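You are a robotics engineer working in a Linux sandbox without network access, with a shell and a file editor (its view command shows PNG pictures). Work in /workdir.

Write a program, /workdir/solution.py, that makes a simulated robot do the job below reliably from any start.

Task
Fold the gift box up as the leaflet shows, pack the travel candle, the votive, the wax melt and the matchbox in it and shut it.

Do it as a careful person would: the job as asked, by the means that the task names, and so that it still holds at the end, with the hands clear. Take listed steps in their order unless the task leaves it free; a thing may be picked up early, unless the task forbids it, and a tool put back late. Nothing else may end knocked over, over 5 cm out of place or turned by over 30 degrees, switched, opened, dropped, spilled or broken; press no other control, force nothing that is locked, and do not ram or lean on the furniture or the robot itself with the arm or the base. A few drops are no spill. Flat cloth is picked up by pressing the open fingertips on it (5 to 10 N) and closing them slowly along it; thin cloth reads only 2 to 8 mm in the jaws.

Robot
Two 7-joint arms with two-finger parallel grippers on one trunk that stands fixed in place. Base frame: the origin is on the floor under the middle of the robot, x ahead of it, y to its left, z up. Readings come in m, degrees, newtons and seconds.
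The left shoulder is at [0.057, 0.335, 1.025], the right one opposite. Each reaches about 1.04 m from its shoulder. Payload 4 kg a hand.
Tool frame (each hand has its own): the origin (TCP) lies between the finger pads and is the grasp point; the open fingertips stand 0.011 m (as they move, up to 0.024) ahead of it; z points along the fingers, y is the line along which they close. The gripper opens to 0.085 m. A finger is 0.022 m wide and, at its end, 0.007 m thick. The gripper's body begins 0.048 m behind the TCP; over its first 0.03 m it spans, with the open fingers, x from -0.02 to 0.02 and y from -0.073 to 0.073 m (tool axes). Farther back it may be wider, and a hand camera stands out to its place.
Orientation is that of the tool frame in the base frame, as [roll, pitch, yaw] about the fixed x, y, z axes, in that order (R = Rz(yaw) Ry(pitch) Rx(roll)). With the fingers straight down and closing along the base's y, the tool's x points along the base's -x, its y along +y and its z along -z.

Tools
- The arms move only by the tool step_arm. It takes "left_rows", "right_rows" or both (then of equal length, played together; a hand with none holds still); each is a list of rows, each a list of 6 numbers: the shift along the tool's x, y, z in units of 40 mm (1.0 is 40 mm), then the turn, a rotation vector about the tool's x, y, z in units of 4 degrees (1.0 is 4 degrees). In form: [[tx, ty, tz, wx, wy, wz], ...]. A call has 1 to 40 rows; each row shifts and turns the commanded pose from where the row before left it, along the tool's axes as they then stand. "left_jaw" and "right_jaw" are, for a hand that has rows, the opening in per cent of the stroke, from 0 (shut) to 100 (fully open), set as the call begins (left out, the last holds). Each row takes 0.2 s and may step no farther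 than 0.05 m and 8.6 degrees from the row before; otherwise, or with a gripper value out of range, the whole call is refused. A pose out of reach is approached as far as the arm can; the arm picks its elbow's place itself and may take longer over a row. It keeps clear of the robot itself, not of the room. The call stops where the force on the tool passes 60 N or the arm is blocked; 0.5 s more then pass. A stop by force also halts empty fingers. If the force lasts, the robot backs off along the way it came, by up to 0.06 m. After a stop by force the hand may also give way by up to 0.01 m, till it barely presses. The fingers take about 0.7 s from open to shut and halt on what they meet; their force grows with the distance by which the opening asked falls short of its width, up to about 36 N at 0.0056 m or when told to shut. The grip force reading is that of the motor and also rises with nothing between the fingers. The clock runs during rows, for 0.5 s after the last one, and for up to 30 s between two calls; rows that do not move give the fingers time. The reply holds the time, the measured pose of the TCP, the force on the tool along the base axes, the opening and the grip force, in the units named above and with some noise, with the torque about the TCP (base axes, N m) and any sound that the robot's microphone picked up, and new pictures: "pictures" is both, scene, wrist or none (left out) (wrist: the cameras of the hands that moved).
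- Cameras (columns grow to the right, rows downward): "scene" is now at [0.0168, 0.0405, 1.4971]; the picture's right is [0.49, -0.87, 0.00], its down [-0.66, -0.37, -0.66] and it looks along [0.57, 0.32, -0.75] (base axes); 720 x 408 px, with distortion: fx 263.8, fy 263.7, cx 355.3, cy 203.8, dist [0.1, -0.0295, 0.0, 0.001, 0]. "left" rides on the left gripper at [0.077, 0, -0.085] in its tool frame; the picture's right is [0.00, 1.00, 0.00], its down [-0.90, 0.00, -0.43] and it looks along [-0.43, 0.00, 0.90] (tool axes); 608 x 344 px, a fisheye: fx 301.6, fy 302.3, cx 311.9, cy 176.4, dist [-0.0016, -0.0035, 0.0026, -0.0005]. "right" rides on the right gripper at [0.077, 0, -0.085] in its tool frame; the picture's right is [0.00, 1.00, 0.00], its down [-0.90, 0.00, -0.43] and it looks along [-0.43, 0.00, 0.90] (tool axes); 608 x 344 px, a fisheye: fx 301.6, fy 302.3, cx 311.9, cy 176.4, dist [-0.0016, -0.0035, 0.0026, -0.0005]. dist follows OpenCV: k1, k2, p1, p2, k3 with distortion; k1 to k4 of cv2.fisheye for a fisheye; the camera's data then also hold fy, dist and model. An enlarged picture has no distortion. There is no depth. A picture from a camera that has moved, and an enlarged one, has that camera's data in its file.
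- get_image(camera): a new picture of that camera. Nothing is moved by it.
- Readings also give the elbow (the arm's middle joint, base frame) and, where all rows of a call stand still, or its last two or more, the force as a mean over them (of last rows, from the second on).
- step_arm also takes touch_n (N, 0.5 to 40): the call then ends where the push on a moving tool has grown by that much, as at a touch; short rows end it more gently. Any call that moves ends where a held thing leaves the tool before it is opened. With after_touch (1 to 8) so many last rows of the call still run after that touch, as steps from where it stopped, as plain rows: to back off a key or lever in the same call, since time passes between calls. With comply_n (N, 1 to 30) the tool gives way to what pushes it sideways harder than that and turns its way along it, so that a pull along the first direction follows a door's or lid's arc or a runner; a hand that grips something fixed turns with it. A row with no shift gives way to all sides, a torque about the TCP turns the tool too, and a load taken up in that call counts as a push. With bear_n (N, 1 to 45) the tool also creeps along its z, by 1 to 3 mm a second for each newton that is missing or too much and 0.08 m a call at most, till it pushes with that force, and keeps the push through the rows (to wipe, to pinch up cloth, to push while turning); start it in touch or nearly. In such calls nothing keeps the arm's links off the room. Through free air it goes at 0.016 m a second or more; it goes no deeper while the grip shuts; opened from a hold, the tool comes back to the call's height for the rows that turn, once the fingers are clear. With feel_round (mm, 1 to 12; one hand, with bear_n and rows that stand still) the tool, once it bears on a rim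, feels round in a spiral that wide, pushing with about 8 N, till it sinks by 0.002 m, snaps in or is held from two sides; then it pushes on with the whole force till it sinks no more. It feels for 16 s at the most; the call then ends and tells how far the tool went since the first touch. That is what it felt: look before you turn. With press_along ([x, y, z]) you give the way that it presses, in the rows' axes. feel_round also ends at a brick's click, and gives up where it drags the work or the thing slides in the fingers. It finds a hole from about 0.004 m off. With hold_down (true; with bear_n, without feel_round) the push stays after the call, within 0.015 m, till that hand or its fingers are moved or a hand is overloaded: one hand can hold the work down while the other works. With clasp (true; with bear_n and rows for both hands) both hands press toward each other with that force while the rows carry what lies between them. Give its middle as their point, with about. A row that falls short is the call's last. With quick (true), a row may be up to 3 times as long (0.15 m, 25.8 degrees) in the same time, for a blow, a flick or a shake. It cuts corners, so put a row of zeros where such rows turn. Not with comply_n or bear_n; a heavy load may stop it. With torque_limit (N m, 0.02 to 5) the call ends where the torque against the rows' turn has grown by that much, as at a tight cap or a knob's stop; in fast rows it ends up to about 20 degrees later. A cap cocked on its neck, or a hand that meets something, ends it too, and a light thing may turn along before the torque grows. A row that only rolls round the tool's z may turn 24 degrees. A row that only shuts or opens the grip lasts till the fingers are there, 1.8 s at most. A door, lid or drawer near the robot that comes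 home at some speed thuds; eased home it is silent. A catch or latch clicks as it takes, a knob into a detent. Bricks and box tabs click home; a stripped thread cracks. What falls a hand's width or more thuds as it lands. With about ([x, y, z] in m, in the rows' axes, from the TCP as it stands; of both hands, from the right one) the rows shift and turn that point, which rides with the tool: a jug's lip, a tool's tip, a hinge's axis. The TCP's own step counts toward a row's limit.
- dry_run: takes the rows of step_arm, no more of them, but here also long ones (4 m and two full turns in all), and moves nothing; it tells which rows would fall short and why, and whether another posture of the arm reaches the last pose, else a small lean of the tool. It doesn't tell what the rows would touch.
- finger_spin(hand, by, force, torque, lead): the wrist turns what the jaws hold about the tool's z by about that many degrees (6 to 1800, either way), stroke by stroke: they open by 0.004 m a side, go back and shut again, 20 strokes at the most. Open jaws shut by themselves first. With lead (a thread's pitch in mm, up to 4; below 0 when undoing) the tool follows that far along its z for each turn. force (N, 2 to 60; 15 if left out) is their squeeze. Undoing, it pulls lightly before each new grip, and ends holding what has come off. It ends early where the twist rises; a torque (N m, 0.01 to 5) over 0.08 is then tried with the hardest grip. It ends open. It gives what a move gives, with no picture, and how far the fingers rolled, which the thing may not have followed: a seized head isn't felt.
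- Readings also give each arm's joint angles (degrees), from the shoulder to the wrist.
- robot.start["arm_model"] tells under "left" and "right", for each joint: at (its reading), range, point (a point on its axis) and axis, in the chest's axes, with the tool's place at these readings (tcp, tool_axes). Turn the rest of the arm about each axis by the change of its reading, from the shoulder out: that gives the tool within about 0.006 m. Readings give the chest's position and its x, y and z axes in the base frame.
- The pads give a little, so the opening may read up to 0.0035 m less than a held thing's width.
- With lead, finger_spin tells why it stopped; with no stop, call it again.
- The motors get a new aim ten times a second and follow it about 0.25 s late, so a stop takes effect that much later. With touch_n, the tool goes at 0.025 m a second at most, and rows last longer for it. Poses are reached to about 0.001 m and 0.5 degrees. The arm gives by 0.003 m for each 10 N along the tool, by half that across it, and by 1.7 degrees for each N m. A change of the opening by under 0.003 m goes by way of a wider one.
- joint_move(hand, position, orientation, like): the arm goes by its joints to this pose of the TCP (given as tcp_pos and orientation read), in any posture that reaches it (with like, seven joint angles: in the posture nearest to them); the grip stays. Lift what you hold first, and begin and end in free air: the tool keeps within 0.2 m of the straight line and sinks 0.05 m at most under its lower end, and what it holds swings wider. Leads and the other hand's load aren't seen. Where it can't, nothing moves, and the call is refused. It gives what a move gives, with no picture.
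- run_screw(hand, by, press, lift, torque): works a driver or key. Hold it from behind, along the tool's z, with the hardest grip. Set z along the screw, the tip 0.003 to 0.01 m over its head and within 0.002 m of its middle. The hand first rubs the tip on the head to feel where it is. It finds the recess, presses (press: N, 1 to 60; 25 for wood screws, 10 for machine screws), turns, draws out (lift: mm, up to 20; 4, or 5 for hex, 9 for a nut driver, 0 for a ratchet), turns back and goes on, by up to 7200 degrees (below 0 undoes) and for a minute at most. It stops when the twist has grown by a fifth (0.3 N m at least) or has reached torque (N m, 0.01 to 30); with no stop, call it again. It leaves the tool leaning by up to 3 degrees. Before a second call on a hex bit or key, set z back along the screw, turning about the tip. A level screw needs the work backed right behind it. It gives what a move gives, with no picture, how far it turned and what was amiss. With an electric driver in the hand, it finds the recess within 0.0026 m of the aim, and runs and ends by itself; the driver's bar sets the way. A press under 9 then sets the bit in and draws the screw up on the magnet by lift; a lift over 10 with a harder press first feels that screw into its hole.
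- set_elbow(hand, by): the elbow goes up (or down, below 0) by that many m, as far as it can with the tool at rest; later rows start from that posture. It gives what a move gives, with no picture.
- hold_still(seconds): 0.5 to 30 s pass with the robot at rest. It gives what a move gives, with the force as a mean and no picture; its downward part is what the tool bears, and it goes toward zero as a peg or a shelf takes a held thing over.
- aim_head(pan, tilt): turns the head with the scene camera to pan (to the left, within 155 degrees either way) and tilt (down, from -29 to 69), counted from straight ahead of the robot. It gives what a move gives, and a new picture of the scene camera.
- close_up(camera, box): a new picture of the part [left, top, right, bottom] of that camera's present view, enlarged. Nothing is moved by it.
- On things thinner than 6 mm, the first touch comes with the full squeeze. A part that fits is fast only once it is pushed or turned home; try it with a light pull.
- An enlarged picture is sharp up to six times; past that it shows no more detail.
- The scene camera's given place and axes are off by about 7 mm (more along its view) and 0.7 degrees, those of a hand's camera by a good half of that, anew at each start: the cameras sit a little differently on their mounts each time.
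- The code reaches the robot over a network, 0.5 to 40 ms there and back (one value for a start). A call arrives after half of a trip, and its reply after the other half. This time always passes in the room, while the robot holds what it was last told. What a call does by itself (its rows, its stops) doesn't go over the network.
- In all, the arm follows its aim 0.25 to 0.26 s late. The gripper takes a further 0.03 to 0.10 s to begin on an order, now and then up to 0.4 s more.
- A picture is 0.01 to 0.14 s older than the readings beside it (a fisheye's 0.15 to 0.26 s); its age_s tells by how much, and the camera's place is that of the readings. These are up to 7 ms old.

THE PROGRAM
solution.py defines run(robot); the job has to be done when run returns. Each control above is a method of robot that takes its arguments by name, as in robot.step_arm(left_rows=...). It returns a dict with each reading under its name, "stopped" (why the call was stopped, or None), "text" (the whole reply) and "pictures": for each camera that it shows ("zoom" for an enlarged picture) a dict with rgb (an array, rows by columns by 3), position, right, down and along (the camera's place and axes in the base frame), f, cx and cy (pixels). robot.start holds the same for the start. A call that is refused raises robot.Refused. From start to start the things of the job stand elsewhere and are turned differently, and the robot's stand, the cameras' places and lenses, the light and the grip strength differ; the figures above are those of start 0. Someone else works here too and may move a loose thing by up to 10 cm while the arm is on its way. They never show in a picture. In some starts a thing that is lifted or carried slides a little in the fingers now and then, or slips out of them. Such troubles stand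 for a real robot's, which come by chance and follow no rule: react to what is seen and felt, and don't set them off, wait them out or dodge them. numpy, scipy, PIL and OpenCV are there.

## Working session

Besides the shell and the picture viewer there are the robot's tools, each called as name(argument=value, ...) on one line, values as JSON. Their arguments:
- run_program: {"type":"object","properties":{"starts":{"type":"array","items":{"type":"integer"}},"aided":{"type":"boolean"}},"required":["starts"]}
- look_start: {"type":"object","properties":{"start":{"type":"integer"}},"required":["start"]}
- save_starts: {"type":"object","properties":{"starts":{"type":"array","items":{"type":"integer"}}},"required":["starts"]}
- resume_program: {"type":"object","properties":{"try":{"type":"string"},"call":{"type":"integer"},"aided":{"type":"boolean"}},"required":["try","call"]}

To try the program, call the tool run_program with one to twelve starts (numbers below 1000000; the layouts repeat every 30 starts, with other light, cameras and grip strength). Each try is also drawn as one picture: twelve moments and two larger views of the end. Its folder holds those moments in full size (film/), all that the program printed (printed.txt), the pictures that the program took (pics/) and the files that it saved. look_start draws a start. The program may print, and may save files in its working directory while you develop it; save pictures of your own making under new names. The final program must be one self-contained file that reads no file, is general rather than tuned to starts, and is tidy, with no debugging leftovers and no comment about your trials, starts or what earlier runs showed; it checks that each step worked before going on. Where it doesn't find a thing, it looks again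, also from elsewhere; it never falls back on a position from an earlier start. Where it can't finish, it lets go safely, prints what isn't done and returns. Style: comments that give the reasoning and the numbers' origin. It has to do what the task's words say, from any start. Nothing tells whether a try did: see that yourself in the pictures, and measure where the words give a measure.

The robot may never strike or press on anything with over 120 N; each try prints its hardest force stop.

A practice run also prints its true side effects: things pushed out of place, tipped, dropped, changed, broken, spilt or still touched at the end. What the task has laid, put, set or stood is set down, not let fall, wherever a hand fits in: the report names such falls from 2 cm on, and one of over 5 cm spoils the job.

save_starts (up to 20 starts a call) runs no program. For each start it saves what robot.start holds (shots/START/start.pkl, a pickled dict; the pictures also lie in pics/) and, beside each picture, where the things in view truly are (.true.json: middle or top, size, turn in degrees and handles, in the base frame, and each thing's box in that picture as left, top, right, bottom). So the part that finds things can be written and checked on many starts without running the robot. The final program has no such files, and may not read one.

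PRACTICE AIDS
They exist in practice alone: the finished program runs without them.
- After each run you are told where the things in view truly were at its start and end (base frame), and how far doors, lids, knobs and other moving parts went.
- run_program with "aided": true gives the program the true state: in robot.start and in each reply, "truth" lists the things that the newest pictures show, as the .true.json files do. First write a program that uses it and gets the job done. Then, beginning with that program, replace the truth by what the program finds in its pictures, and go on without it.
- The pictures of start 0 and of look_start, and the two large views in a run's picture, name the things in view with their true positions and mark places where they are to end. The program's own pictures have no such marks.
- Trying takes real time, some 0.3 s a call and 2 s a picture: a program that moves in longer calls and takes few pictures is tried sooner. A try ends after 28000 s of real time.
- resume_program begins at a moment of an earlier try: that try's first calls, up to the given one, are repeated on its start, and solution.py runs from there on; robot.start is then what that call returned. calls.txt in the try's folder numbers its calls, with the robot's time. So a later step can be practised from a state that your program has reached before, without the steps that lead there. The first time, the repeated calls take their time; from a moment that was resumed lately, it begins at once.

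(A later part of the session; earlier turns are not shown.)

View /workdir/pics/m.png

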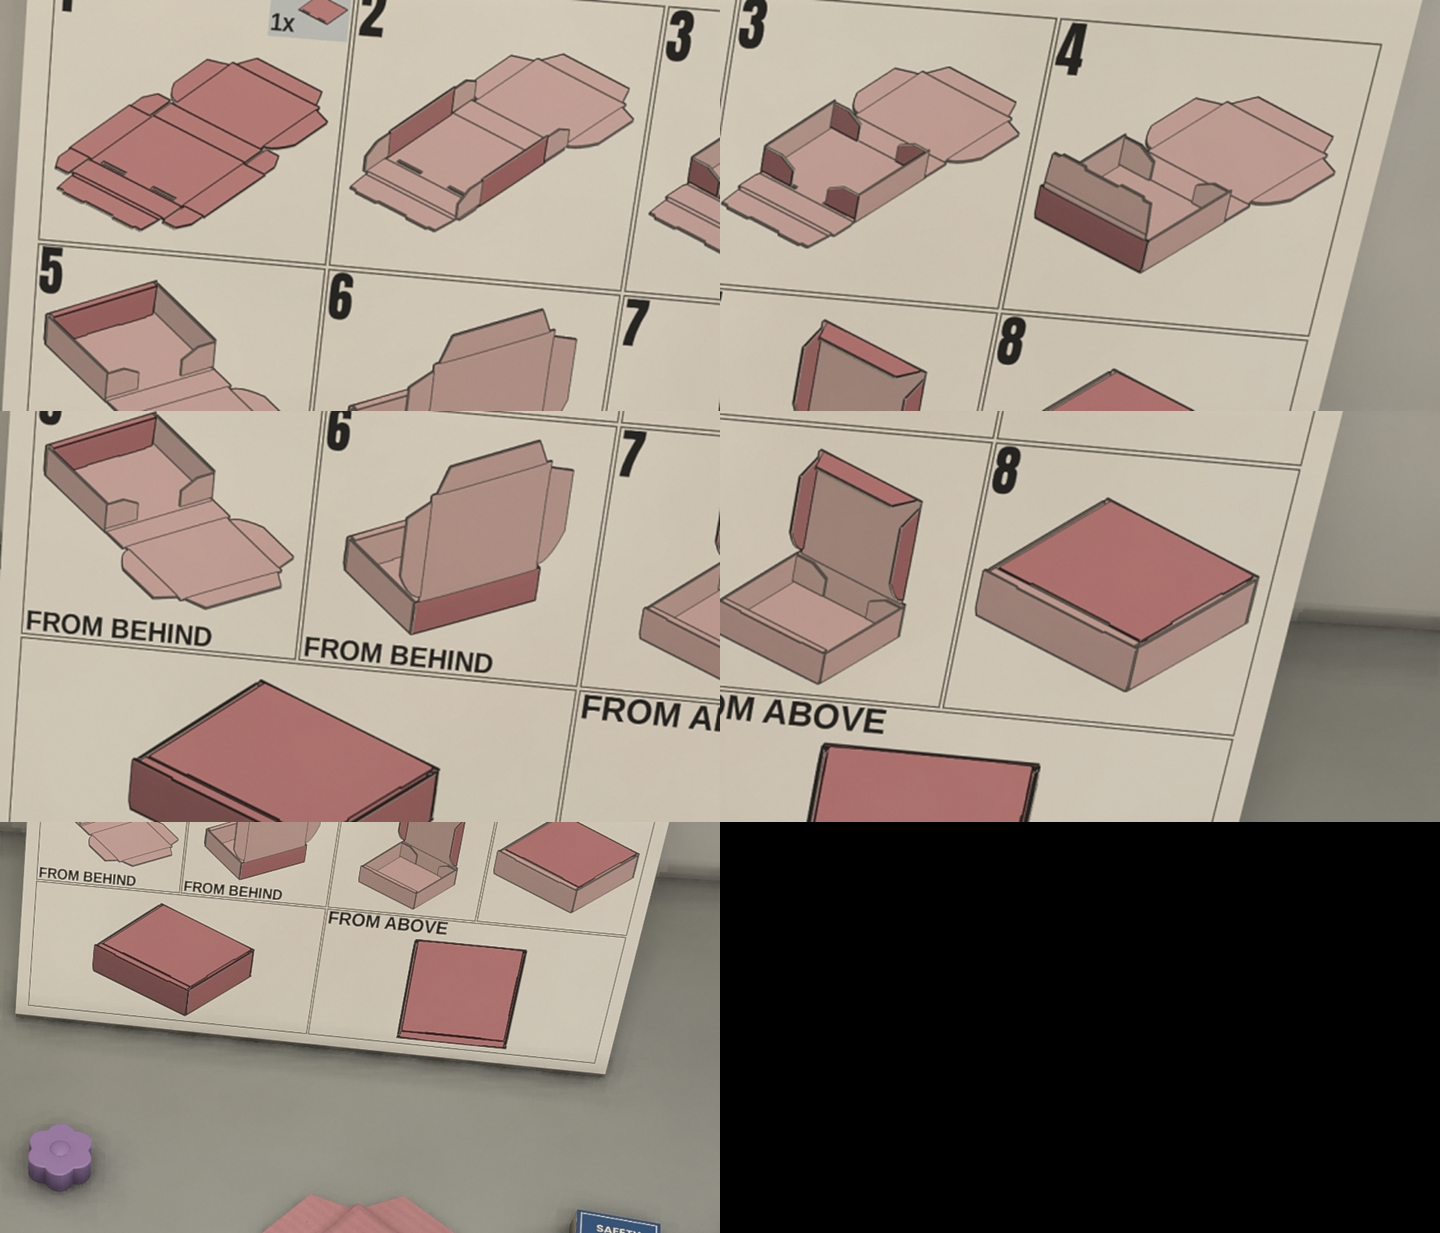

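View /workdir/pics/m0.png

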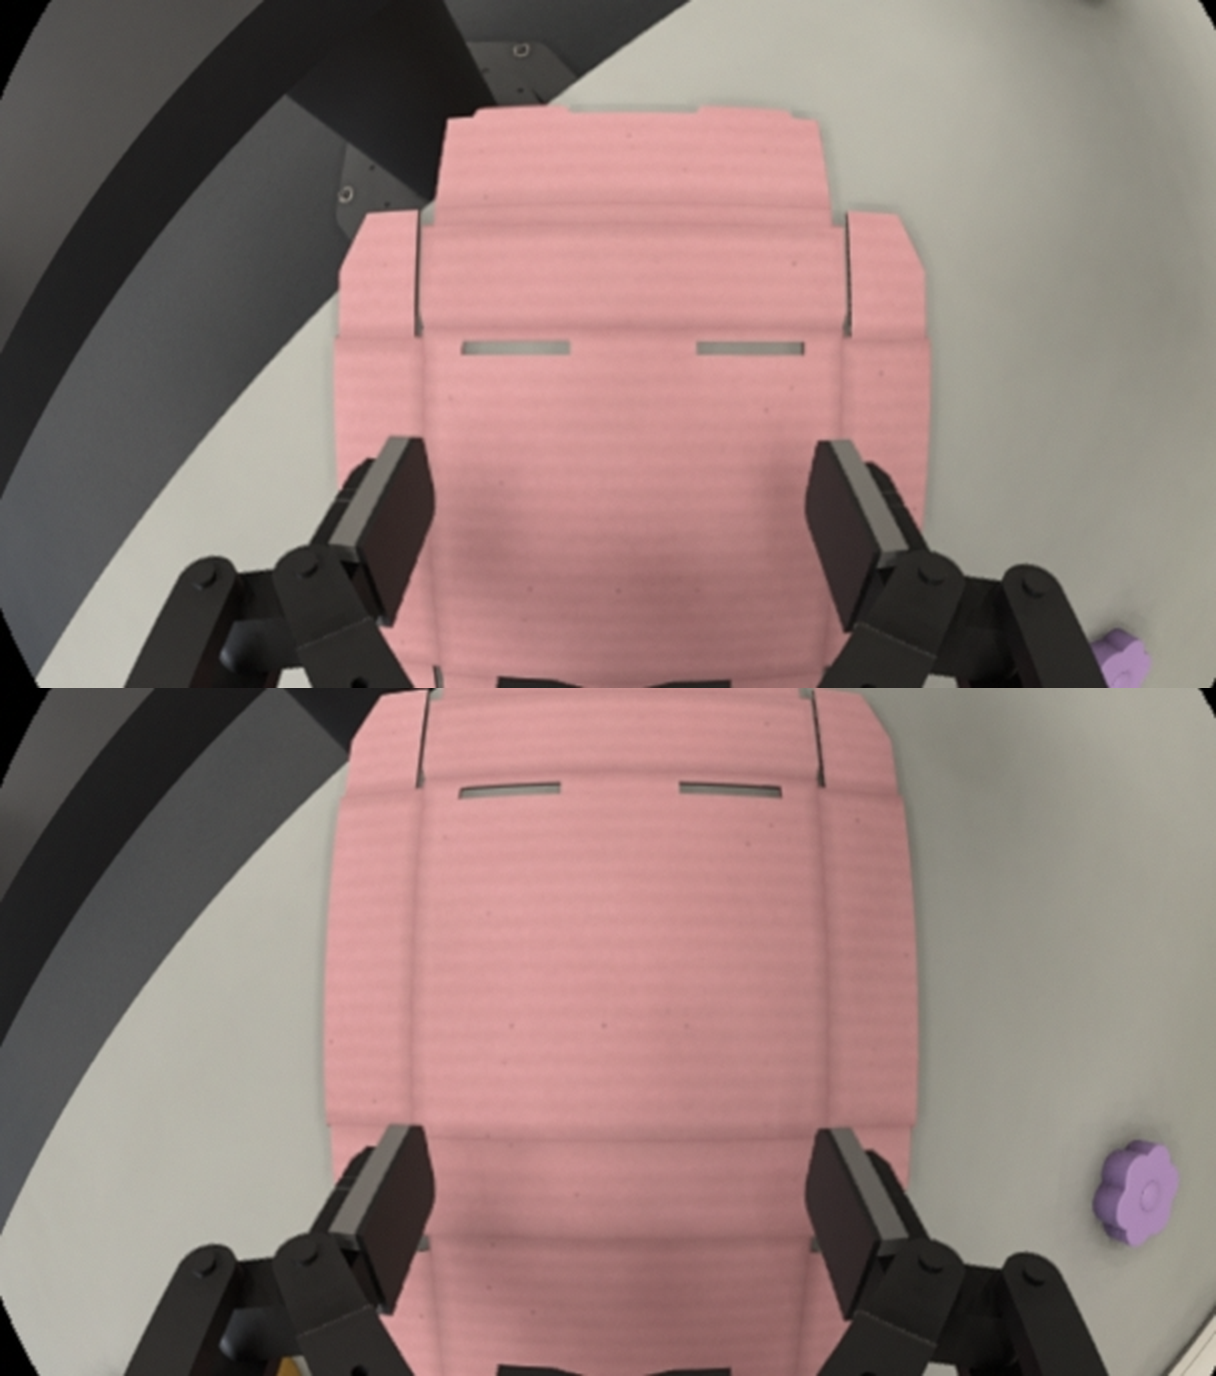

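```bash
cd /workdir; pip list 2>/dev/null | head -40; which gcc g++ cc; cat > lib.py <<'E'
import numpy as np
from scipy.spatial.transform import Rotation as Rot
np.set_printoptions(suppress=True, precision=1, linewidth=200)
def rx(a): return Rot.from_euler('x',a,degrees=True).as_matrix()
def ry(a): return Rot.from_euler('y',a,degrees=True).as_matrix()
def rz(a): return Rot.from_euler('z',a,degrees=True).as_matrix()
def V(*a): return np.array(a,float)
def unit(v): v=np.array(v,float); return v/np.linalg.norm(v)
def tipz(w):
    y=37-(85.4-w)/2
    return 11+np.sqrt(57.5**2-y*y)-44
def frame(z,y):
    z=unit(z); y=np.array(y,float); y=unit(y-z*(y@z)); return np.column_stack([np.cross(y,z),y,z])
def framex(z,x):
    z=unit(z); x=np.array(x,float); x=unit(x-z*(x@z)); return np.column_stack([x,np.cross(z,x),z])
class Bot:
    """all in mm"""
    def __init__(s,robot):
        s.robot=robot; s.r=robot.start; s.cmd={h:s.meas(h) for h in ('left','right')}
        s.w={h:s.r[h+'_gripper_width']*1000 for h in s.cmd}
        s.T={}; s.take(s.r); s.n=0
    def take(s,r):
        tr=r.get('truth')
        if tr:
            if isinstance(tr,dict): tr=tr.get('things',tr)
            s.fresh={t['name']:t for t in tr}
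            s.T.update(s.fresh)
    def setbox(s):
        b=s.T['gift box']; s.o=V(b['centre'][0]*1000,b['centre'][1]*1000,740); s.B=rz(b['yaw'])
    def meas(s,h):
        return np.array(s.r[h+'_tcp_pos'],float)*1000, Rot.from_euler('xyz',s.r[h+'_orientation'],degrees=True).as_matrix()
    def sync(s,h): s.cmd[h]=s.meas(h)
    def P(s,p,R,w=0,off=(0,0,0)):
        """tool pose from the fingertip point p and axes R in box frame"""
        Rw=s.B@R
        return s.o+s.B@V(*p)-Rw@(V(0,0,tipz(w))+V(*off)),Rw
    def tip(s,h):
        p,R=s.meas(h); return s.B.T@(p+R[:,2]*tipz(s.r[h+'_gripper_width']*1000)-s.o)
    def force(s,h): return s.B.T@V(*s.r.get(h+'_mean force',s.r[h+'_wrist_force']))
    def move(s,left=None,right=None,lw=None,rw=None,step=30,rstep=7,wait=0,**kw):
        ways={h:(w if isinstance(w,list) else [w]) for h,w in (('left',left),('right',right)) if w is not None}
        m=max(len(w) for w in ways.values())
        rows={h:[] for h in ways}; cur={h:s.cmd[h] for h in ways}; track={h:[] for h in ways}
        for i in range(m):
            tg={h:w[min(i,len(w)-1)] for h,w in ways.items()}
            n=1
            for h in ways:
                n=max(n,int(np.ceil(np.linalg.norm(tg[h][0]-cur[h][0])/step-1e-6)),int(np.ceil(np.degrees(Rot.from_matrix(cur[h][1].T@tg[h][1]).magnitude())/rstep-1e-6)))
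            for h in ways:
                p,R=cur[h]; rv=Rot.from_matrix(R.T@tg[h][1]).as_rotvec(); d=(tg[h][0]-p)/n
                for k in range(n):
                    rows[h].append([float(x) for x in list(R.T@d/40)+list(np.degrees(rv)/n/4)])
                    R=R@Rot.from_rotvec(rv/n).as_matrix(); p=p+d; track[h].append((p,R))
                cur[h]=tg[h]
        for h in ways: rows[h]+=[[0.]*6]*wait; track[h]+=[cur[h]]*wait
        N=len(rows[h]); pics=kw.pop('pictures','none')
        for a in range(0,N,40):
            args=dict(kw); args['pictures']=pics if a+40>=N else 'none'
            for h in ways: args[h+'_rows']=rows[h][a:a+40]
            for h,w in (('left',lw),('right',rw)):
                if w is not None: args[h+'_jaw']=float(np.clip(w/0.85,0,100)); s.w[h]=w
            s.r=s.robot.step_arm(**args); s.n+=1; s.take(s.r)
            short='out of reach' in s.r['text']
            if s.r['stopped'] or short or 'bear_n' in kw:
                if s.r['stopped'] or short: print('  STOP',s.r['stopped'],[l for l in s.r['text'].split('\n') if 'reach' in l])
                for h in ways: s.sync(h)
                break
            for h in ways: s.cmd[h]=track[h][min(a+40,N)-1]
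        for l in s.r['text'].split('\n'):
            if 'sound' in l or 'heard' in l or 'click' in l: print('  SOUND',l)
        return s.r
    def settle(s,*hs):
        tg={h:s.cmd[h] for h in hs}
        for h in hs: s.sync(h)
        s.move(**tg)
    def look(s,cam='scene'):
        r=s.robot.get_image(camera=cam); s.n+=1; s.take(r); return r
    def zoom(s,c=(0,0,20),half=150,cam='scene'):
        P=s.robot.start['pictures']['scene']; d=(s.o+s.B@V(*c))/1000-P['position']
        z=d@P['along']; u=P['cx']+P['f']*(d@P['right'])/z; v=P['cy']+P['f']*(d@P['down'])/z; k=P['f']*half/1000/z
        r=s.robot.close_up(camera='scene',box=[int(u-k),int(v-k*.6),int(u+k),int(v+k*.6)]); s.n+=1; s.take(r); return r
    def ang(s,tag=''):
        b=s.fresh.get('gift box')
        t=' '.join(f"{''.join(w[0] for w in n[9:].split()).upper()}={v['now']:.0f}" for n,v in sorted(s.fresh.items()) if 'now' in v)
        if b: t+=f" | box {s.B.T@(V(*b['centre'])*1000-s.o)} yaw {b['yaw']} tilt {b['tilt']}"
        print(f'[{s.n}]',tag,t)
    def st(s,tag=''):
        print(f'[{s.n}]',tag,'L',s.tip('left'),s.force('left'),'R',s.tip('right'),s.force('right'))
E
cat > e1.py <<'E'
def run(robot):
    b=Bot(robot); b.setbox()
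    print(type(robot.start['truth']), [m for m in dir(robot) if not m.startswith('_')])
    # box frame: x right, y to the lid
    RL=framex([np.sin(np.radians(25)),0,-np.cos(np.radians(25))],[0,-1,0])
    RR=framex([0,0,-1],[0,-1,0])
    b.move(left=b.P((-30,0,60),RL),right=b.P((125,0,40),RR),lw=0,rw=0,wait=2); b.st('above')
    b.settle('left','right'); b.st('settled')
    b.move(left=b.P((-30,0,8),RL),right=b.P((125,0,6),RR),wait=2); b.st('near')
    b.move(right=b.P((125,0,-4),RR),touch_n=3,step=1); b.st('touch table'); print(b.r['text'])
    b.move(right=b.cmd['right'],wait=3); b.st('rest')
    z0=b.tip('right')[2]
    b.move(right=b.P((125,0,z0+1),RR),wait=3); b.st('up1')
    b.move(left=b.P((-30,0,-4),RL),touch_n=3,step=1); b.st('touch card')
    b.move(left=b.cmd['left'],wait=8,bear_n=15,hold_down=True,press_along=list(RL.T@V(0,0,-1))); b.st('hold'); print(b.r['text'][:600])
    b.move(right=b.P((116,0,z0+1),RR),wait=3); b.st('near edge')
    b.move(right=b.P((108,0,z0+1),RR),touch_n=2,step=0.5); b.st('edge')
    b.move(right=b.cmd['right'],wait=3); b.st('rest')
    x0=b.tip('right')[0]
    b.zoom((70,0,20),110)
    # arc of the wall's edge
    for a in (5,10,20,30):
        t=np.radians(a)
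        b.move(right=b.P((x0-0.3-35*(1-np.cos(t)),0,z0+1+35*np.sin(t)-a/10),RR),step=1.5,wait=2); b.st(a); b.zoom((70,0,20),110); b.ang(a)
    b.move(right=b.P((130,0,20),RR),step=4,wait=2); b.zoom((70,0,20),110); b.ang('released')
E
cat lib.py e1.py > solution.py
```

```text
which: no gcc in (/usr/local/sbin:/usr/local/bin:/usr/sbin:/usr/bin:/sbin:/bin)
which: no g++ in (/usr/local/sbin:/usr/local/bin:/usr/sbin:/usr/bin:/sbin:/bin)
which: no cc in (/usr/local/sbin:/usr/local/bin:/usr/sbin:/usr/bin:/sbin:/bin)
```

run_program(starts=[1], aided=true)

```text
start 1: the program ran to its end; ended at 28 s after 22 calls; force stops 0; side effects: gift is still touched; picture: runs/005_start1/film.png
truly, at the start (base frame, m): gift box middle [0.456, -0.012, 0.741], turned -96.0 degrees; travel candle middle [0.413, 0.299, 0.753], turned 32.0 degrees; gift box inside top [0.457, -0.013, 0.743], turned -96.0 degrees; votive middle [0.376, -0.165, 0.754], turned -50.0 degrees; wax melt middle [0.503, 0.171, 0.749], turned 31.0 degrees; matchbox middle [0.425, -0.25, 0.748], turned -29.0 degrees; gift box left side middle [0.466, 0.076, 0.741], turned to 0.0 degrees (shut 90.0, open 0.0); gift box left front ear middle [0.384, 0.085, 0.741], turned to 0.0 degrees (shut 90.0, open 0.0); gift box right side middle [0.446, -0.101, 0.741], turned to 0.0 degrees (shut 90.0, open 0.0); gift box left back ear middle [0.546, 0.067, 0.741], turned to 0.0 degrees (shut 90.0, open 0.0); gift box right front ear middle [0.364, -0.091, 0.741], turned to 0.0 degrees (shut 90.0, open 0.0); gift box right back ear middle [0.526, -0.11, 0.741], turned to 0.0 degrees (shut 90.0, open 0.0); gift box front wall middle [0.374, -0.003, 0.741], turned to -0.0 degrees (shut 90.0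, open 0.0); gift box wall top middle [0.354, -0.001, 0.741], turned to 0.0 degrees (shut 90.0, open 0.0); gift box inner wall middle [0.333, 0.001, 0.741], turned to 0.0 degrees (shut 90.0, open 0.0); gift box back wall middle [0.537, -0.021, 0.741], turned to -0.0 degrees (shut 90.0, open 0.0)
truly, at the end (base frame, m): gift box middle [0.456, -0.013, 0.741], turned -96.0 degrees; travel candle middle [0.413, 0.299, 0.753], turned 32.0 degrees; gift box inside top [0.457, -0.013, 0.743], turned -96.0 degrees; votive middle [0.376, -0.165, 0.754], turned -50.0 degrees; wax melt middle [0.503, 0.171, 0.749], turned 31.0 degrees; matchbox middle [0.425, -0.25, 0.748], turned -29.0 degrees; gift box left side middle [0.466, 0.076, 0.741], turned to 0.1 degrees (shut 90.0, open 0.0); gift box right side middle [0.446, -0.101, 0.741], turned to 0.0 degrees (shut 90.0, open 0.0); gift box back wall middle [0.537, -0.022, 0.741], turned to 0.1 degrees (shut 90.0, open 0.0); gift box front wall middle [0.374, -0.004, 0.741], turned to 0.0 degrees (shut 90.0, open 0.0); gift box left back ear middle [0.546, 0.067, 0.741], turned to 0.1 degrees (shut 90.0, open 0.0); gift box left front ear middle [0.384, 0.085, 0.742], turned to 0.0 degrees (shut 90.0, open 0.0); gift box right back ear middle [0.526, -0.11, 0.742], turned to 0.1 degrees (shut 90.0, open 0.0); gift box right front ear middle [0.364, -0.092, 0.742], turned to -0.0 degrees (shut 90.0, open 0.0); gift box wall top middle [0.354, -0.001, 0.742], turned to -0.0 degrees (shut 90.0, open 0.0); gift box inner wall middle [0.333, 0.001, 0.742], turned to -0.0 degrees (shut 90.0, open 0.0)
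truly, parts that move: gift box left side turns from 90 (shut) to 0 (open) degrees: 0 at the start, 0 to 0.1 on the way, 0.1 at the end; gift box left front ear turns from 90 (shut) to 0 (open) degrees: 0 at the start, 0 to 0 on the way, 0 at the end; gift box right side turns from 90 (shut) to 0 (open) degrees: 0 at the start, 0 to 0 on the way, 0 at the end; gift box left back ear turns from 90 (shut) to 0 (open) degrees: 0 at the start, 0 to 0.1 on the way, 0.1 at the end; gift box right front ear turns from 90 (shut) to 0 (open) degrees: 0 at the start, 0 to 0 on the way, -0 at the end; gift box right back ear turns from 90 (shut) to 0 (open) degrees: 0 at the start, 0 to 0.1 on the way, 0.1 at the end; gift box front wall turns from 90 (shut) to 0 (open) degrees: -0 at the start, -0 to -0 on the way, 0 at the end; gift box wall top turns from 90 (shut) to 0 (open) degrees: 0 at the start, 0 to 0 on the way, -0 at the end
 was asked; the commanded pose now lies on the row's line, as far along as the tool got
[5] rest L [-29.8   0.2   8.2] [ 0.  -0.2  0.2] R [125.5   1.4  -0.4] [-0.  -0.1  0.3]
[6] up1 L [-29.8   0.2   8.1] [ 0.   0.  -0.1] R [124.9  -1.1   0.7] [ 0.1 -0.1  0.2]
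  STOP stopped in row 7 (left hand): the force on the tool changed by as much as was asked; the commanded pose now lies on the row's line, as far along as the tool got []
[7] touch card L [-29.9  -0.4   4.3] [0.2 0.  1.8] R [124.9  -1.1   0.7] [-0.8 -0.7  0.9]
[8] hold L [-29.8  -0.3   3.1] [-2.5 -3.1 13.4] R [124.9  -1.2   0.8] [0.1 0.1 0.1]
time: 14.2
left_tcp_pos: [0.4599, 0.0278, 0.7651]
left_orientation: [-155.1, 0.1, 173.9]
left_wrist_force: [-2.4, 3.6, 14.2]
left_mean force: [-2.78, 2.85, 13.41]
left_still pressing with: 15
left_moment: [-0.02, 0.1, 0.02]
left_gripper_width: 0.0
left_gripper_force: 26.3
left_joint angles: [-1.0, 52.2, -36.8, 105.4, 12.0, 21.7, 153.5]
left_elbow: [0.3933, 0.3445, 1.2847]
right_tcp_pos: [0.4417, -0.136, 0.765]
right_orientation: [-179.8, 0.1, 174.0]
right_wrist_force: [0.1, 0.3, -0.3]
right_mean force: [0.05, -0.12, 0.12]
right_moment: [0.01, -0.01, 0.0]
right_gripper_width: 0.0001
right_gripp
[9] near edge L [-29.8  -0.3   3.1] [-2.8 -3.2 15.1] R [115.5  -1.5   0.9] [-0.2  0.1  0.1]
  STOP stopped in row 10 (right hand): the force on the tool changed by as much as was asked; the commanded pose now lies on the row's line, as far along as the tool got []
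[10] edge L [-29.7  -0.1   3.1] [-1.9 -2.9 14.8] R [112.   -1.3   2.1] [-0.5 -0.1  0.9]
[11] rest L [-29.7  -0.1   3.1] [-2.4 -3.1 14.9] R [112.   -1.3   2. ] [0.5 0.5 2.1]
[13] 5 L [-29.7  -0.1   3.1] [-2.6 -3.  14.8] R [111.6   0.4   2.3] [-0.  -0.8  1.2]
[14] 5 BW=0 FW=0 IW=-0 LBE=0 LFE=0 LS=0 RBE=0 RFE=-0 RS=0 WT=-0 | box [1.  0.1 1. ] yaw -96.0 tilt 0
[15] 10 L [-29.6  -0.    3.1] [-2.5 -3.1 14.8] R [111.7   0.9   4. ] [0.1 0.  0.2]
[16] 10 BW=0 FW=0 IW=-0 LBE=0 LFE=0 LS=0 RBE=0 RFE=-0 RS=0 WT=-0 | box [1.  0.1 1. ] yaw -96.0 tilt 0
[17] 20 L [-29.6  -0.    3.1] [-2.4 -2.9 15.1] R [109.6  -0.    8.3] [ 0.1 -0.   0.2]
[18] 20 BW=0 FW=0 IW=-0 LBE=0 LFE=0 LS=0 RBE=0 RFE=-0 RS=0 WT=-0 | box [1.  0.1 1. ] yaw -96.0 tilt 0
[19] 30 L [-29.5   0.1   3.1] [-2.1 -2.7 14.8] R [107.1   0.5  13.6] [-0.1 -0.1 -0. ]
[20] 30 BW=0 FW=0 IW=-0 LBE=0 LFE=0 LS=0 RBE=0 RFE=-0 RS=0 WT=-0 | box [1.  0.1 1. ] yaw -96.0 tilt 0
[22] released BW=0 FW=0 IW=-0 LBE=0 LFE=0 LS=0 RBE=0 RFE=-0 RS=0 WT=-0 | box [1.  0.1 1. ] yaw -96.0 tilt 0
```

```bash
cd /workdir; head -c 1500 runs/005_start1/printed.txt; cat > mont.py <<'E'
import sys,glob,os
from PIL import Image, ImageDraw
# usage: mont.py run pattern cols width [first last]
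run=sorted(glob.glob('/workdir/runs/*'))[-1] if sys.argv[1]=='l' else glob.glob('/workdir/runs/%03d_*'%int(sys.argv[1]))[0]
pats=sys.argv[2].split(','); cols=int(sys.argv[3]); w=int(sys.argv[4])
fs=sorted(f for p in pats for f in glob.glob(run+'/pics/*'+p+'.png') if not os.path.basename(f).startswith('000'))
if len(sys.argv)>5:
    fs=[f for f in fs if int(sys.argv[5])<=int(os.path.basename(f).split('_')[0])<=int(sys.argv[6])]
h=int(w*0.57); W=Image.new('RGB',(w*cols,h*((len(fs)+cols-1)//cols)))
for i,f in enumerate(fs):
    m=Image.open(f).convert('RGB'); m.thumbnail((w,h),Image.LANCZOS) if m.width>w else None
    if m.width<w*0.9 and m.height<h*0.9: k=min(w/m.width,h/m.height); m=m.resize((int(m.width*k),int(m.height*k)),Image.LANCZOS)
    ImageDraw.Draw(m).text((4,4),os.path.basename(f)[:-4],fill='yellow'); W.paste(m,(w*(i%cols),h*(i//cols)))
W.save('/workdir/pics/m.png'); print(run,len(fs))
E
python3 mont.py l zoom 2 720 0 15
```

```text
<class 'list'> ['Refused', 'start']
[1] above L [-30.   -1.2  59.1] [ 0.6  0.2 -0.6] R [124.3  -0.7  38.1] [ 0.1  0.4 -0.5]
[2] settled L [-29.4  -0.4  59.7] [-0.6 -0.1 -0.2] R [125.3   0.1  41. ] [0.6 0.2 0.6]
[3] near L [-29.8   0.1   8. ] [-0.3  0.1 -0.3] R [125.9  -0.9   7.7] [-0.2  0.6 -0.5]
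  STOP stopped in row 10 (right hand): the force on the tool changed by as much as was asked; the commanded pose now lies on the row's line, as far along as the tool got []
[4] touch table L [-29.8   0.2   8.1] [ 0.4 -0.2  0.7] R [125.5   1.3  -0.4] [-0.3  0.1  0. ]
time: 7.3
left_tcp_pos: [0.4604, 0.0277, 0.7701]
left_orientation: [-155.3, 0.0, 174.0]
left_wrist_force: [-0.2, -0.4, 0.7]
left_moment: [-0.01, -0.02, -0.01]
left_gripper_width: 0.0
left_gripper_force: 26.2
left_joint angles: [-1.0, 51.5, -36.9, 105.2, 11.5, 22.5, 153.5]
left_elbow: [0.3871, 0.3434, 1.2907]
right_tcp_pos: [0.4442, -0.1371, 0.7638]
right_orientation: [179.7, 0.0, 174.1]
right_wrist_force: [0.1, 0.3, 0.0]
right_moment: [0.03, 0.0, 0.01]
right_gripper_width: 0.0001
right_gripper_force: 24.3
right_joint angles: [10.0, 43.4, -24.1, 109.1, 29.9, 33.7, 120.5]
right_elbow: [0.3432, -0.2843, 1.3332]
right joints allow a turn about the tool's z of: [360.0, -90.0]
chest position: [-0.0, 0.0001, 1.0249]
chest axes: [[1.0, 0.0, 0.0], [0.0, 1.0, 0.0], [0.0, 0.0, 1.0]]
head pan, tilt: [-0.8, 60.6]
stopped in row 10 (right hand): the force on the tool changed by as much as was asked; the commanded pose now lies on the r/workdir/runs/005_start1 1
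```

View /workdir/pics/m.png

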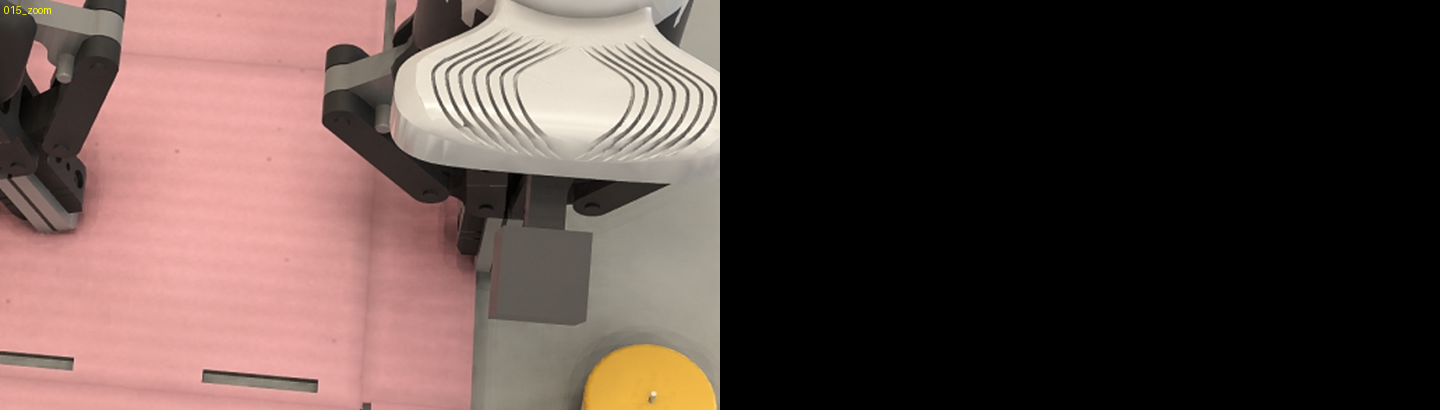

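```bash
cd /workdir; ls runs/005_start1/pics | tr '\n' ' '; cat > e2.py <<'E'
from PIL import Image
import pickle
def run(robot):
    b=Bot(robot); b.setbox()
    r=robot.aim_head(pan=0,tilt=30)
    P=r['pictures']['scene']; c=P['position']*1000; al=P['along']; rt=P['right']; dn=P['down']
    out=[]
    def shot(tag):
        for half,off in ((22,0),(110,-60)):
            p,R=b.meas('right'); d=p+R[:,2]*(off+10)-c
            z=d@al; u=P['cx']+P['f']*(d@rt)/z; v=P['cy']+P['f']*(d@dn)/z; k=P['f']*half/z*1.76
            r=robot.close_up(camera='scene',box=[int(u-k),int(v-k*.57),int(u+k),int(v+k*.57)])
            out.append((tag,r['pictures']['zoom'],p,R,b.r['right_gripper_width']))
    b.move(left=(V(350,450,1100),b.cmd['left'][1]))
    p=c+al*480
    R=framex(-rt,-al)
    b.move(right=(p,R),rw=0,wait=3); shot('x_shut')
    b.move(right=(p,R),rw=40,wait=5); shot('x_40')
    b.move(right=(p,R),rw=85,wait=5); shot('x_85')
    R=framex(-rt,-dn)
    b.move(right=(p,R),rw=0,wait=3); shot('y_shut')
    pickle.dump(out,open('fing.pkl','wb'))
E
cat lib.py e2.py > solution.py
```

```text
000_left.json 000_left.png 000_right.json 000_right.png 000_scene.json 000_scene.png 015_zoom.json 015_zoom.png 017_zoom.json 017_zoom.png 019_zoom.json 019_zoom.png 021_zoom.json 021_zoom.png 024_zoom.json 024_zoom.png 026_zoom.json 026_zoom.png 
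```

run_program(starts=[1], aided=true)

```text
start 1: the program ran to its end; ended at 17 s after 14 calls; force stops 0; side effects: none; picture: runs/006_start1/film.png
truly, at the start (base frame, m): gift box middle [0.456, -0.012, 0.741], turned -96.0 degrees; travel candle middle [0.413, 0.299, 0.753], turned 32.0 degrees; gift box inside top [0.457, -0.013, 0.743], turned -96.0 degrees; votive middle [0.376, -0.165, 0.754], turned -50.0 degrees; wax melt middle [0.503, 0.171, 0.749], turned 31.0 degrees; matchbox middle [0.425, -0.25, 0.748], turned -29.0 degrees; gift box left side middle [0.466, 0.076, 0.741], turned to 0.0 degrees (shut 90.0, open 0.0); gift box left front ear middle [0.384, 0.085, 0.741], turned to 0.0 degrees (shut 90.0, open 0.0); gift box right side middle [0.446, -0.101, 0.741], turned to 0.0 degrees (shut 90.0, open 0.0); gift box left back ear middle [0.546, 0.067, 0.741], turned to 0.0 degrees (shut 90.0, open 0.0); gift box right front ear middle [0.364, -0.091, 0.741], turned to 0.0 degrees (shut 90.0, open 0.0); gift box right back ear middle [0.526, -0.11, 0.741], turned to 0.0 degrees (shut 90.0, open 0.0); gift box front wall middle [0.374, -0.003, 0.741], turned to -0.0 degrees (shut 90.0, open 0.0); gift box wall top middle [0.354, -0.001, 0.741], turned to 0.0 degrees (shut 90.0, open 0.0); gift box inner wall middle [0.333, 0.001, 0.741], turned to 0.0 degrees (shut 90.0, open 0.0); gift box back wall middle [0.537, -0.021, 0.741], turned to -0.0 degrees (shut 90.0, open 0.0)
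truly, at the end (base frame, m): gift box middle [0.456, -0.012, 0.741], turned -96.0 degrees; travel candle middle [0.413, 0.299, 0.753], turned 32.0 degrees; gift box inside top [0.457, -0.013, 0.743], turned -96.0 degrees; votive middle [0.376, -0.165, 0.754], turned -50.0 degrees; wax melt middle [0.503, 0.171, 0.749], turned 31.0 degrees; matchbox middle [0.425, -0.25, 0.748], turned -29.0 degrees
truly, parts that move: gift box left side turns from 90 (shut) to 0 (open) degrees: 0 at the start, 0 to 0 on the way, 0 at the end; gift box left front ear turns from 90 (shut) to 0 (open) degrees: 0 at the start, 0 to 0 on the way, 0 at the end; gift box right side turns from 90 (shut) to 0 (open) degrees: 0 at the start, 0 to 0 on the way, 0 at the end; gift box left back ear turns from 90 (shut) to 0 (open) degrees: 0 at the start, 0 to 0 on the way, 0 at the end; gift box right front ear turns from 90 (shut) to 0 (open) degrees: 0 at the start, 0 to 0 on the way, 0 at the end; gift box right back ear turns from 90 (shut) to 0 (open) degrees: 0 at the start, 0 to 0 on the way, 0 at the end; gift box front wall turns from 90 (shut) to 0 (open) degrees: -0 at the start, -0 to -0 on the way, -0 at the end; gift box wall top turns from 90 (shut) to 0 (open) degrees: 0 at the start, 0 to 0 on the way, 0 at the end
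```

```bash
cd /workdir; cat runs/006_start1/printed.txt; ls runs/006_start1; python3 - <<'E'
import pickle,cv2,numpy as np
out=pickle.load(open('runs/006_start1/fing.pkl','rb'))
ims=[]
for i,(tag,P,p,R,w) in enumerate(out):
    half=22 if i%2==0 else 110; off=10 if i%2==0 else -50
    W,H=720,410; s=2*half/H
    zz,aa=np.meshgrid(off+(np.arange(W)-W/2)*s,(np.arange(H)-H/2)*s)
    ax=R[:,1] if tag[0]=='x' else R[:,0]
    view=R[:,0] if tag[0]=='x' else R[:,1]
    sg=np.sign(view@(P['position']*1000-p))
    X=p+zz[...,None]*R[:,2]+aa[...,None]*ax+view*sg*(11 if tag[0]=='x' else 7)-P['position']*1000
    u=P['cx']+P['f']*(X@P['right'])/(X@P['along']); v=P['cy']+P['f']*(X@P['down'])/(X@P['along'])
    im=cv2.remap(P['rgb'],u.astype('f4'),v.astype('f4'),cv2.INTER_CUBIC)
    im=(255*(im/255.)**0.55).astype('u1').copy()
    g=10 if i%2==0 else 20
    for k in range(-300,300,g):
        x=int((k-off)/s+W/2); cv2.line(im,(x,0),(x,6),(255,0,0)); cv2.putText(im,str(k),(x-8,18),0,0.33,(255,0,0))
        y=int(k/s+H/2); cv2.line(im,(0,y),(6,y),(255,0,0)); cv2.putText(im,str(k),(8,y+3),0,0.33,(255,0,0))
    ims.append(im)
M=np.vstack([np.hstack(ims[i:i+2]) for i in range(0,8,2)])
cv2.imwrite('pics/m.png',M[...,::-1])
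E
```

```text
calls.txt
film
film.png
fing.pkl
pics
printed.txt
solution.py
```

View /workdir/pics/m.png

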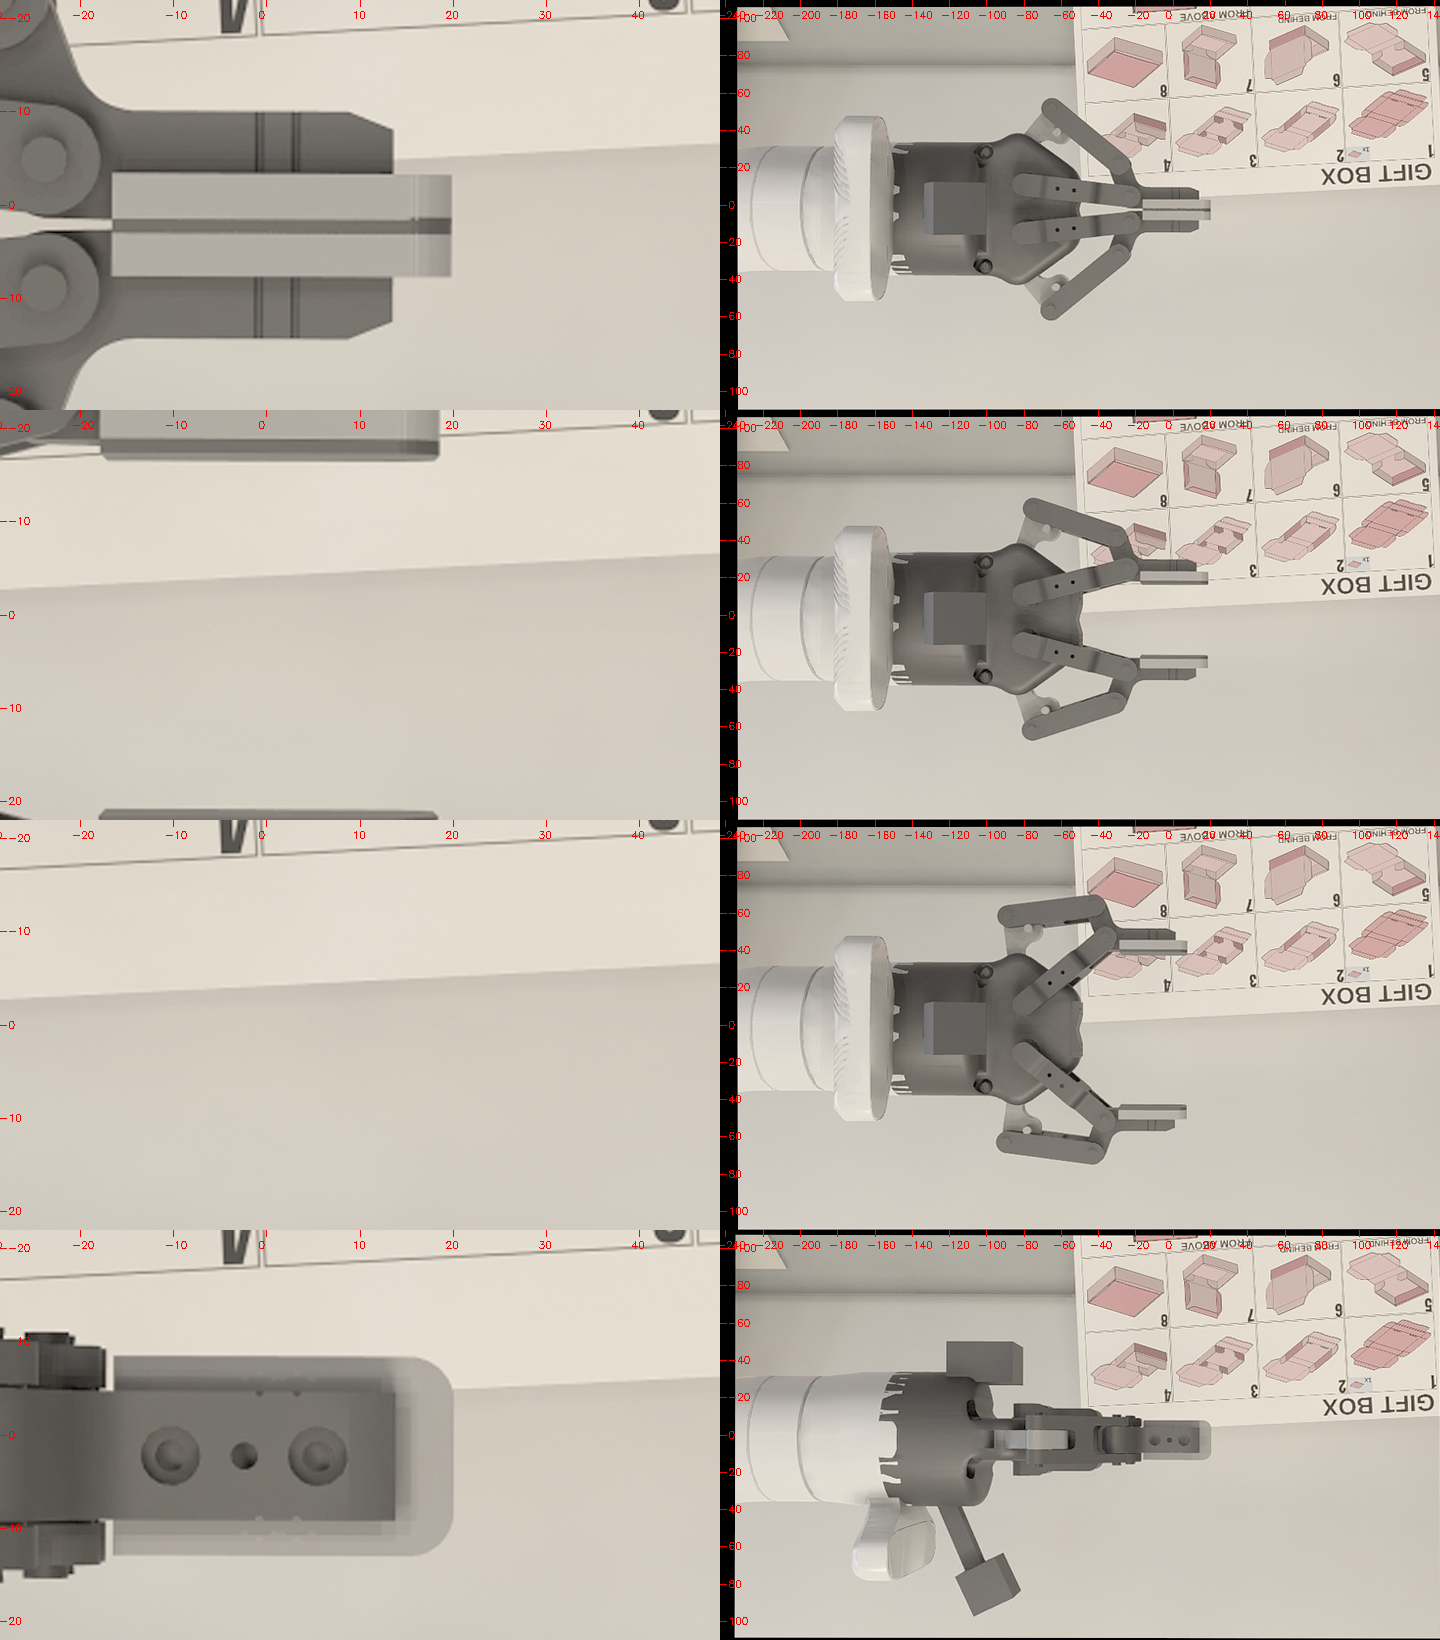

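```bash
cd /workdir; python3 - <<'E'
s=open('lib.py').read()
s=s.replace("def rx(a)","""import builtins
def print(*a):
    with open('log.txt','a') as f: builtins.print(*a,file=f)
def rx(a)""",1)
old=s[s.index("            if s.r['stopped'] or short or 'bear_n' in kw:"):s.index("            for h in ways: s.cmd[h]=track[h][min(a+40,N)-1]")]
new='''            if s.r['stopped'] or short:
                print('  STOP',(s.r['stopped'] or '')[:70],[l for l in s.r['text'].split('\\n') if 'reach' in l])
                for h in ways:
                    pm,Rm=s.meas(h); pts=[s.cmd[h]]+track[h][a:a+40]; best=None
                    for (p0,R0),(p1,R1) in zip(pts,pts[1:]):
                        d=p1-p0; t=np.clip((pm-p0)@d/max(d@d,1e-9),0,1); q=p0+t*d
                        Rq=R0@Rot.from_rotvec(t*Rot.from_matrix(R0.T@R1).as_rotvec()).as_matrix()
                        e=np.linalg.norm(q-pm)+50*Rot.from_matrix(Rq.T@Rm).magnitude()
                        if best is None or e<best[0]: best=(e,q,Rq)
                    s.cmd[h]=(best[1],best[2]) if best[0]<4 else (pm,Rm)
                break
            if 'bear_n' in kw:
                for h in ways:
                    p,R=track[h][min(a+40,N)-1]; d=R@unit(kw.get('press_along',[0,0,1]))
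                    s.cmd[h]=(p+d*((s.meas(h)[0]-p)@d),R)
                continue
'''
s=s.replace(old,new)
s+='''    def along(s,h,d): return [float(x) for x in s.cmd[h][1].T@s.B@unit(d)]
    def shift(s,h,d): return (s.cmd[h][0]+s.B@V(*d),s.cmd[h][1])
    def hold(s,h,n=15,d=(0,0,-1),reach=15):
        s.move(**{h:s.shift(h,V(*d)*reach)},touch_n=3,step=2)
        s.move(**{h:s.cmd[h]},wait=6,bear_n=n,hold_down=True,press_along=s.along(h,d))
def tool(tilt,lean,cam):
    """tool leaning by tilt from the vertical toward azimuth lean (body side), camera side toward azimuth cam"""
    t,l,c=np.radians([tilt,lean,cam])
    ax=V(-np.sin(l),np.cos(l),0)
    return Rot.from_rotvec(ax*t).as_matrix()@framex([0,0,-1],[np.cos(c),np.sin(c),0])
'''
open('lib.py','w').write(s)
E
cat > e1.py <<'E'
def run(robot):
    b=Bot(robot); b.setbox()
    RL=tool(25,180,-90)
    b.move(left=b.P((-30,0,12),RL),right=b.P((125,0,40),tool(0,0,-90)),lw=0,rw=0,wait=2); b.st('above')
    b.hold('left',20); b.st('hold')
    for tilt,cam in ((0,-90),(6,-90),(-6,-90),(0,0)):
        print('=====',tilt,cam)
        RR=tool(tilt,0,cam); ht=7 if cam else 11
        b.move(right=b.P((113+ht,0,8),RR),wait=1)
        b.move(right=b.shift('right',(0,0,-14)),touch_n=3,step=1.5); b.st('table')
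        b.move(right=b.shift('right',(-8.5,0,0)),bear_n=2,press_along=b.along('right',(0,0,-1)),step=0.8,wait=2); b.st('edge')
        b.move(right=b.cmd['right'],wait=3); b.st('rest')
        for k in range(3):
            b.move(right=b.shift('right',(0,0,4)),bear_n=5,press_along=b.along('right',(-1,0,0)),step=0.8); b.st('up')
        b.zoom((70,0,20),110); b.ang()
        b.move(right=b.P((130,0,20),RR),step=4,wait=2); b.zoom((70,0,20),110); b.ang('released')
        if b.fresh['gift box right side']['now']>3: break
E
cat lib.py e1.py > solution.py
cat > L <<'E'
#!/bin/bash
d=$(ls -d /workdir/runs/* | tail -1); [ -n "$1" ] && d=$(ls -d /workdir/runs/$(printf %03d $1)_*)
cat $d/log.txt; tail -n 8 $d/printed.txt
E
chmod +x L
```

```text
(no output)
```

run_program(starts=[1], aided=true)

```text
start 1: the program ran to its end; ended at 70 s after 43 calls; force stops 0; side effects: gift is still touched; picture: runs/007_start1/film.png
truly, at the start (base frame, m): gift box middle [0.456, -0.012, 0.741], turned -96.0 degrees; travel candle middle [0.413, 0.299, 0.753], turned 32.0 degrees; gift box inside top [0.457, -0.013, 0.743], turned -96.0 degrees; votive middle [0.376, -0.165, 0.754], turned -50.0 degrees; wax melt middle [0.503, 0.171, 0.749], turned 31.0 degrees; matchbox middle [0.425, -0.25, 0.748], turned -29.0 degrees; gift box left side middle [0.466, 0.076, 0.741], turned to 0.0 degrees (shut 90.0, open 0.0); gift box left front ear middle [0.384, 0.085, 0.741], turned to 0.0 degrees (shut 90.0, open 0.0); gift box right side middle [0.446, -0.101, 0.741], turned to 0.0 degrees (shut 90.0, open 0.0); gift box left back ear middle [0.546, 0.067, 0.741], turned to 0.0 degrees (shut 90.0, open 0.0); gift box right front ear middle [0.364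, -0.091, 0.741], turned to 0.0 degrees (shut 90.0, open 0.0); gift box right back ear middle [0.526, -0.11, 0.741], turned to 0.0 degrees (shut 90.0, open 0.0); gift box front wall middle [0.374, -0.003, 0.741], turned to -0.0 degrees (shut 90.0, open 0.0); gift box wall top middle [0.354, -0.001, 0.741], turned to 0.0 degrees (shut 90.0, open 0.0); gift box inner wall middle [0.333, 0.001, 0.741], turned to 0.0 degrees (shut 90.0, open 0.0); gift box back wall middle [0.537, -0.021, 0.741], turned to -0.0 degrees (shut 90.0, open 0.0)
truly, at the end (base frame, m): gift box middle [0.457, -0.012, 0.741], turned -96.0 degrees; travel candle middle [0.413, 0.299, 0.753], turned 32.0 degrees; gift box inside top [0.458, -0.013, 0.743], turned -96.0 degrees; votive middle [0.376, -0.165, 0.754], turned -50.0 degrees; wax melt middle [0.503, 0.171, 0.749], turned 31.0 degrees; matchbox middle [0.425, -0.25, 0.748], turned -29.0 degrees; gift box left side middle [0.467, 0.076, 0.741], turned to 0.1 degrees (shut 90.0, open 0.0); gift box right side middle [0.447, -0.101, 0.742], turned to 0.3 degrees (shut 90.0, open 0.0); gift box front wall middle [0.375, -0.003, 0.742], turned to 0.0 degrees (shut 90.0, open 0.0); gift box back wall middle [0.538, -0.022, 0.741], turned to 0.1 degrees (shut 90.0, open 0.0); gift box left back ear middle [0.547, 0.067, 0.742], turned to 0.1 degrees (shut 90.0, open 0.0); gift box left front ear middle [0.385, 0.085, 0.742], turned to 0.0 degrees (shut 90.0, open 0.0); gift box right front ear middle [0.365, -0.091, 0.742], turned to 0.0 degrees (shut 90.0, open 0.0); gift box right back ear middle [0.527, -0.11, 0.742], turned to 0.1 degrees (shut 90.0, open 0.0); gift box wall top middle [0.355, -0.001, 0.742], turned to -0.0 degrees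 (shut 90.0, open 0.0); gift box inner wall middle [0.334, 0.001, 0.742], turned to -0.0 degrees (shut 90.0, open 0.0)
truly, parts that move: gift box left side turns from 90 (shut) to 0 (open) degrees: 0 at the start, 0 to 0.1 on the way, 0.1 at the end; gift box left front ear turns from 90 (shut) to 0 (open) degrees: 0 at the start, 0 to 0 on the way, 0 at the end; gift box right side turns from 90 (shut) to 0 (open) degrees: 0 at the start, 0 to 6.9 on the way, 0.3 at the end; gift box left back ear turns from 90 (shut) to 0 (open) degrees: 0 at the start, 0 to 0.1 on the way, 0.1 at the end; gift box right front ear turns from 90 (shut) to 0 (open) degrees: 0 at the start, 0 to 0 on the way, 0 at the end; gift box right back ear turns from 90 (shut) to 0 (open) degrees: 0 at the start, 0 to 0.1 on the way, 0.1 at the end; gift box front wall turns from 90 (shut) to 0 (open) degrees: -0 at the start, -0 to -0 on the way, 0 at the end; gift box wall top turns from 90 (shut) to 0 (open) degrees: 0 at the start, 0 to 0 on the way, -0 at the end
```

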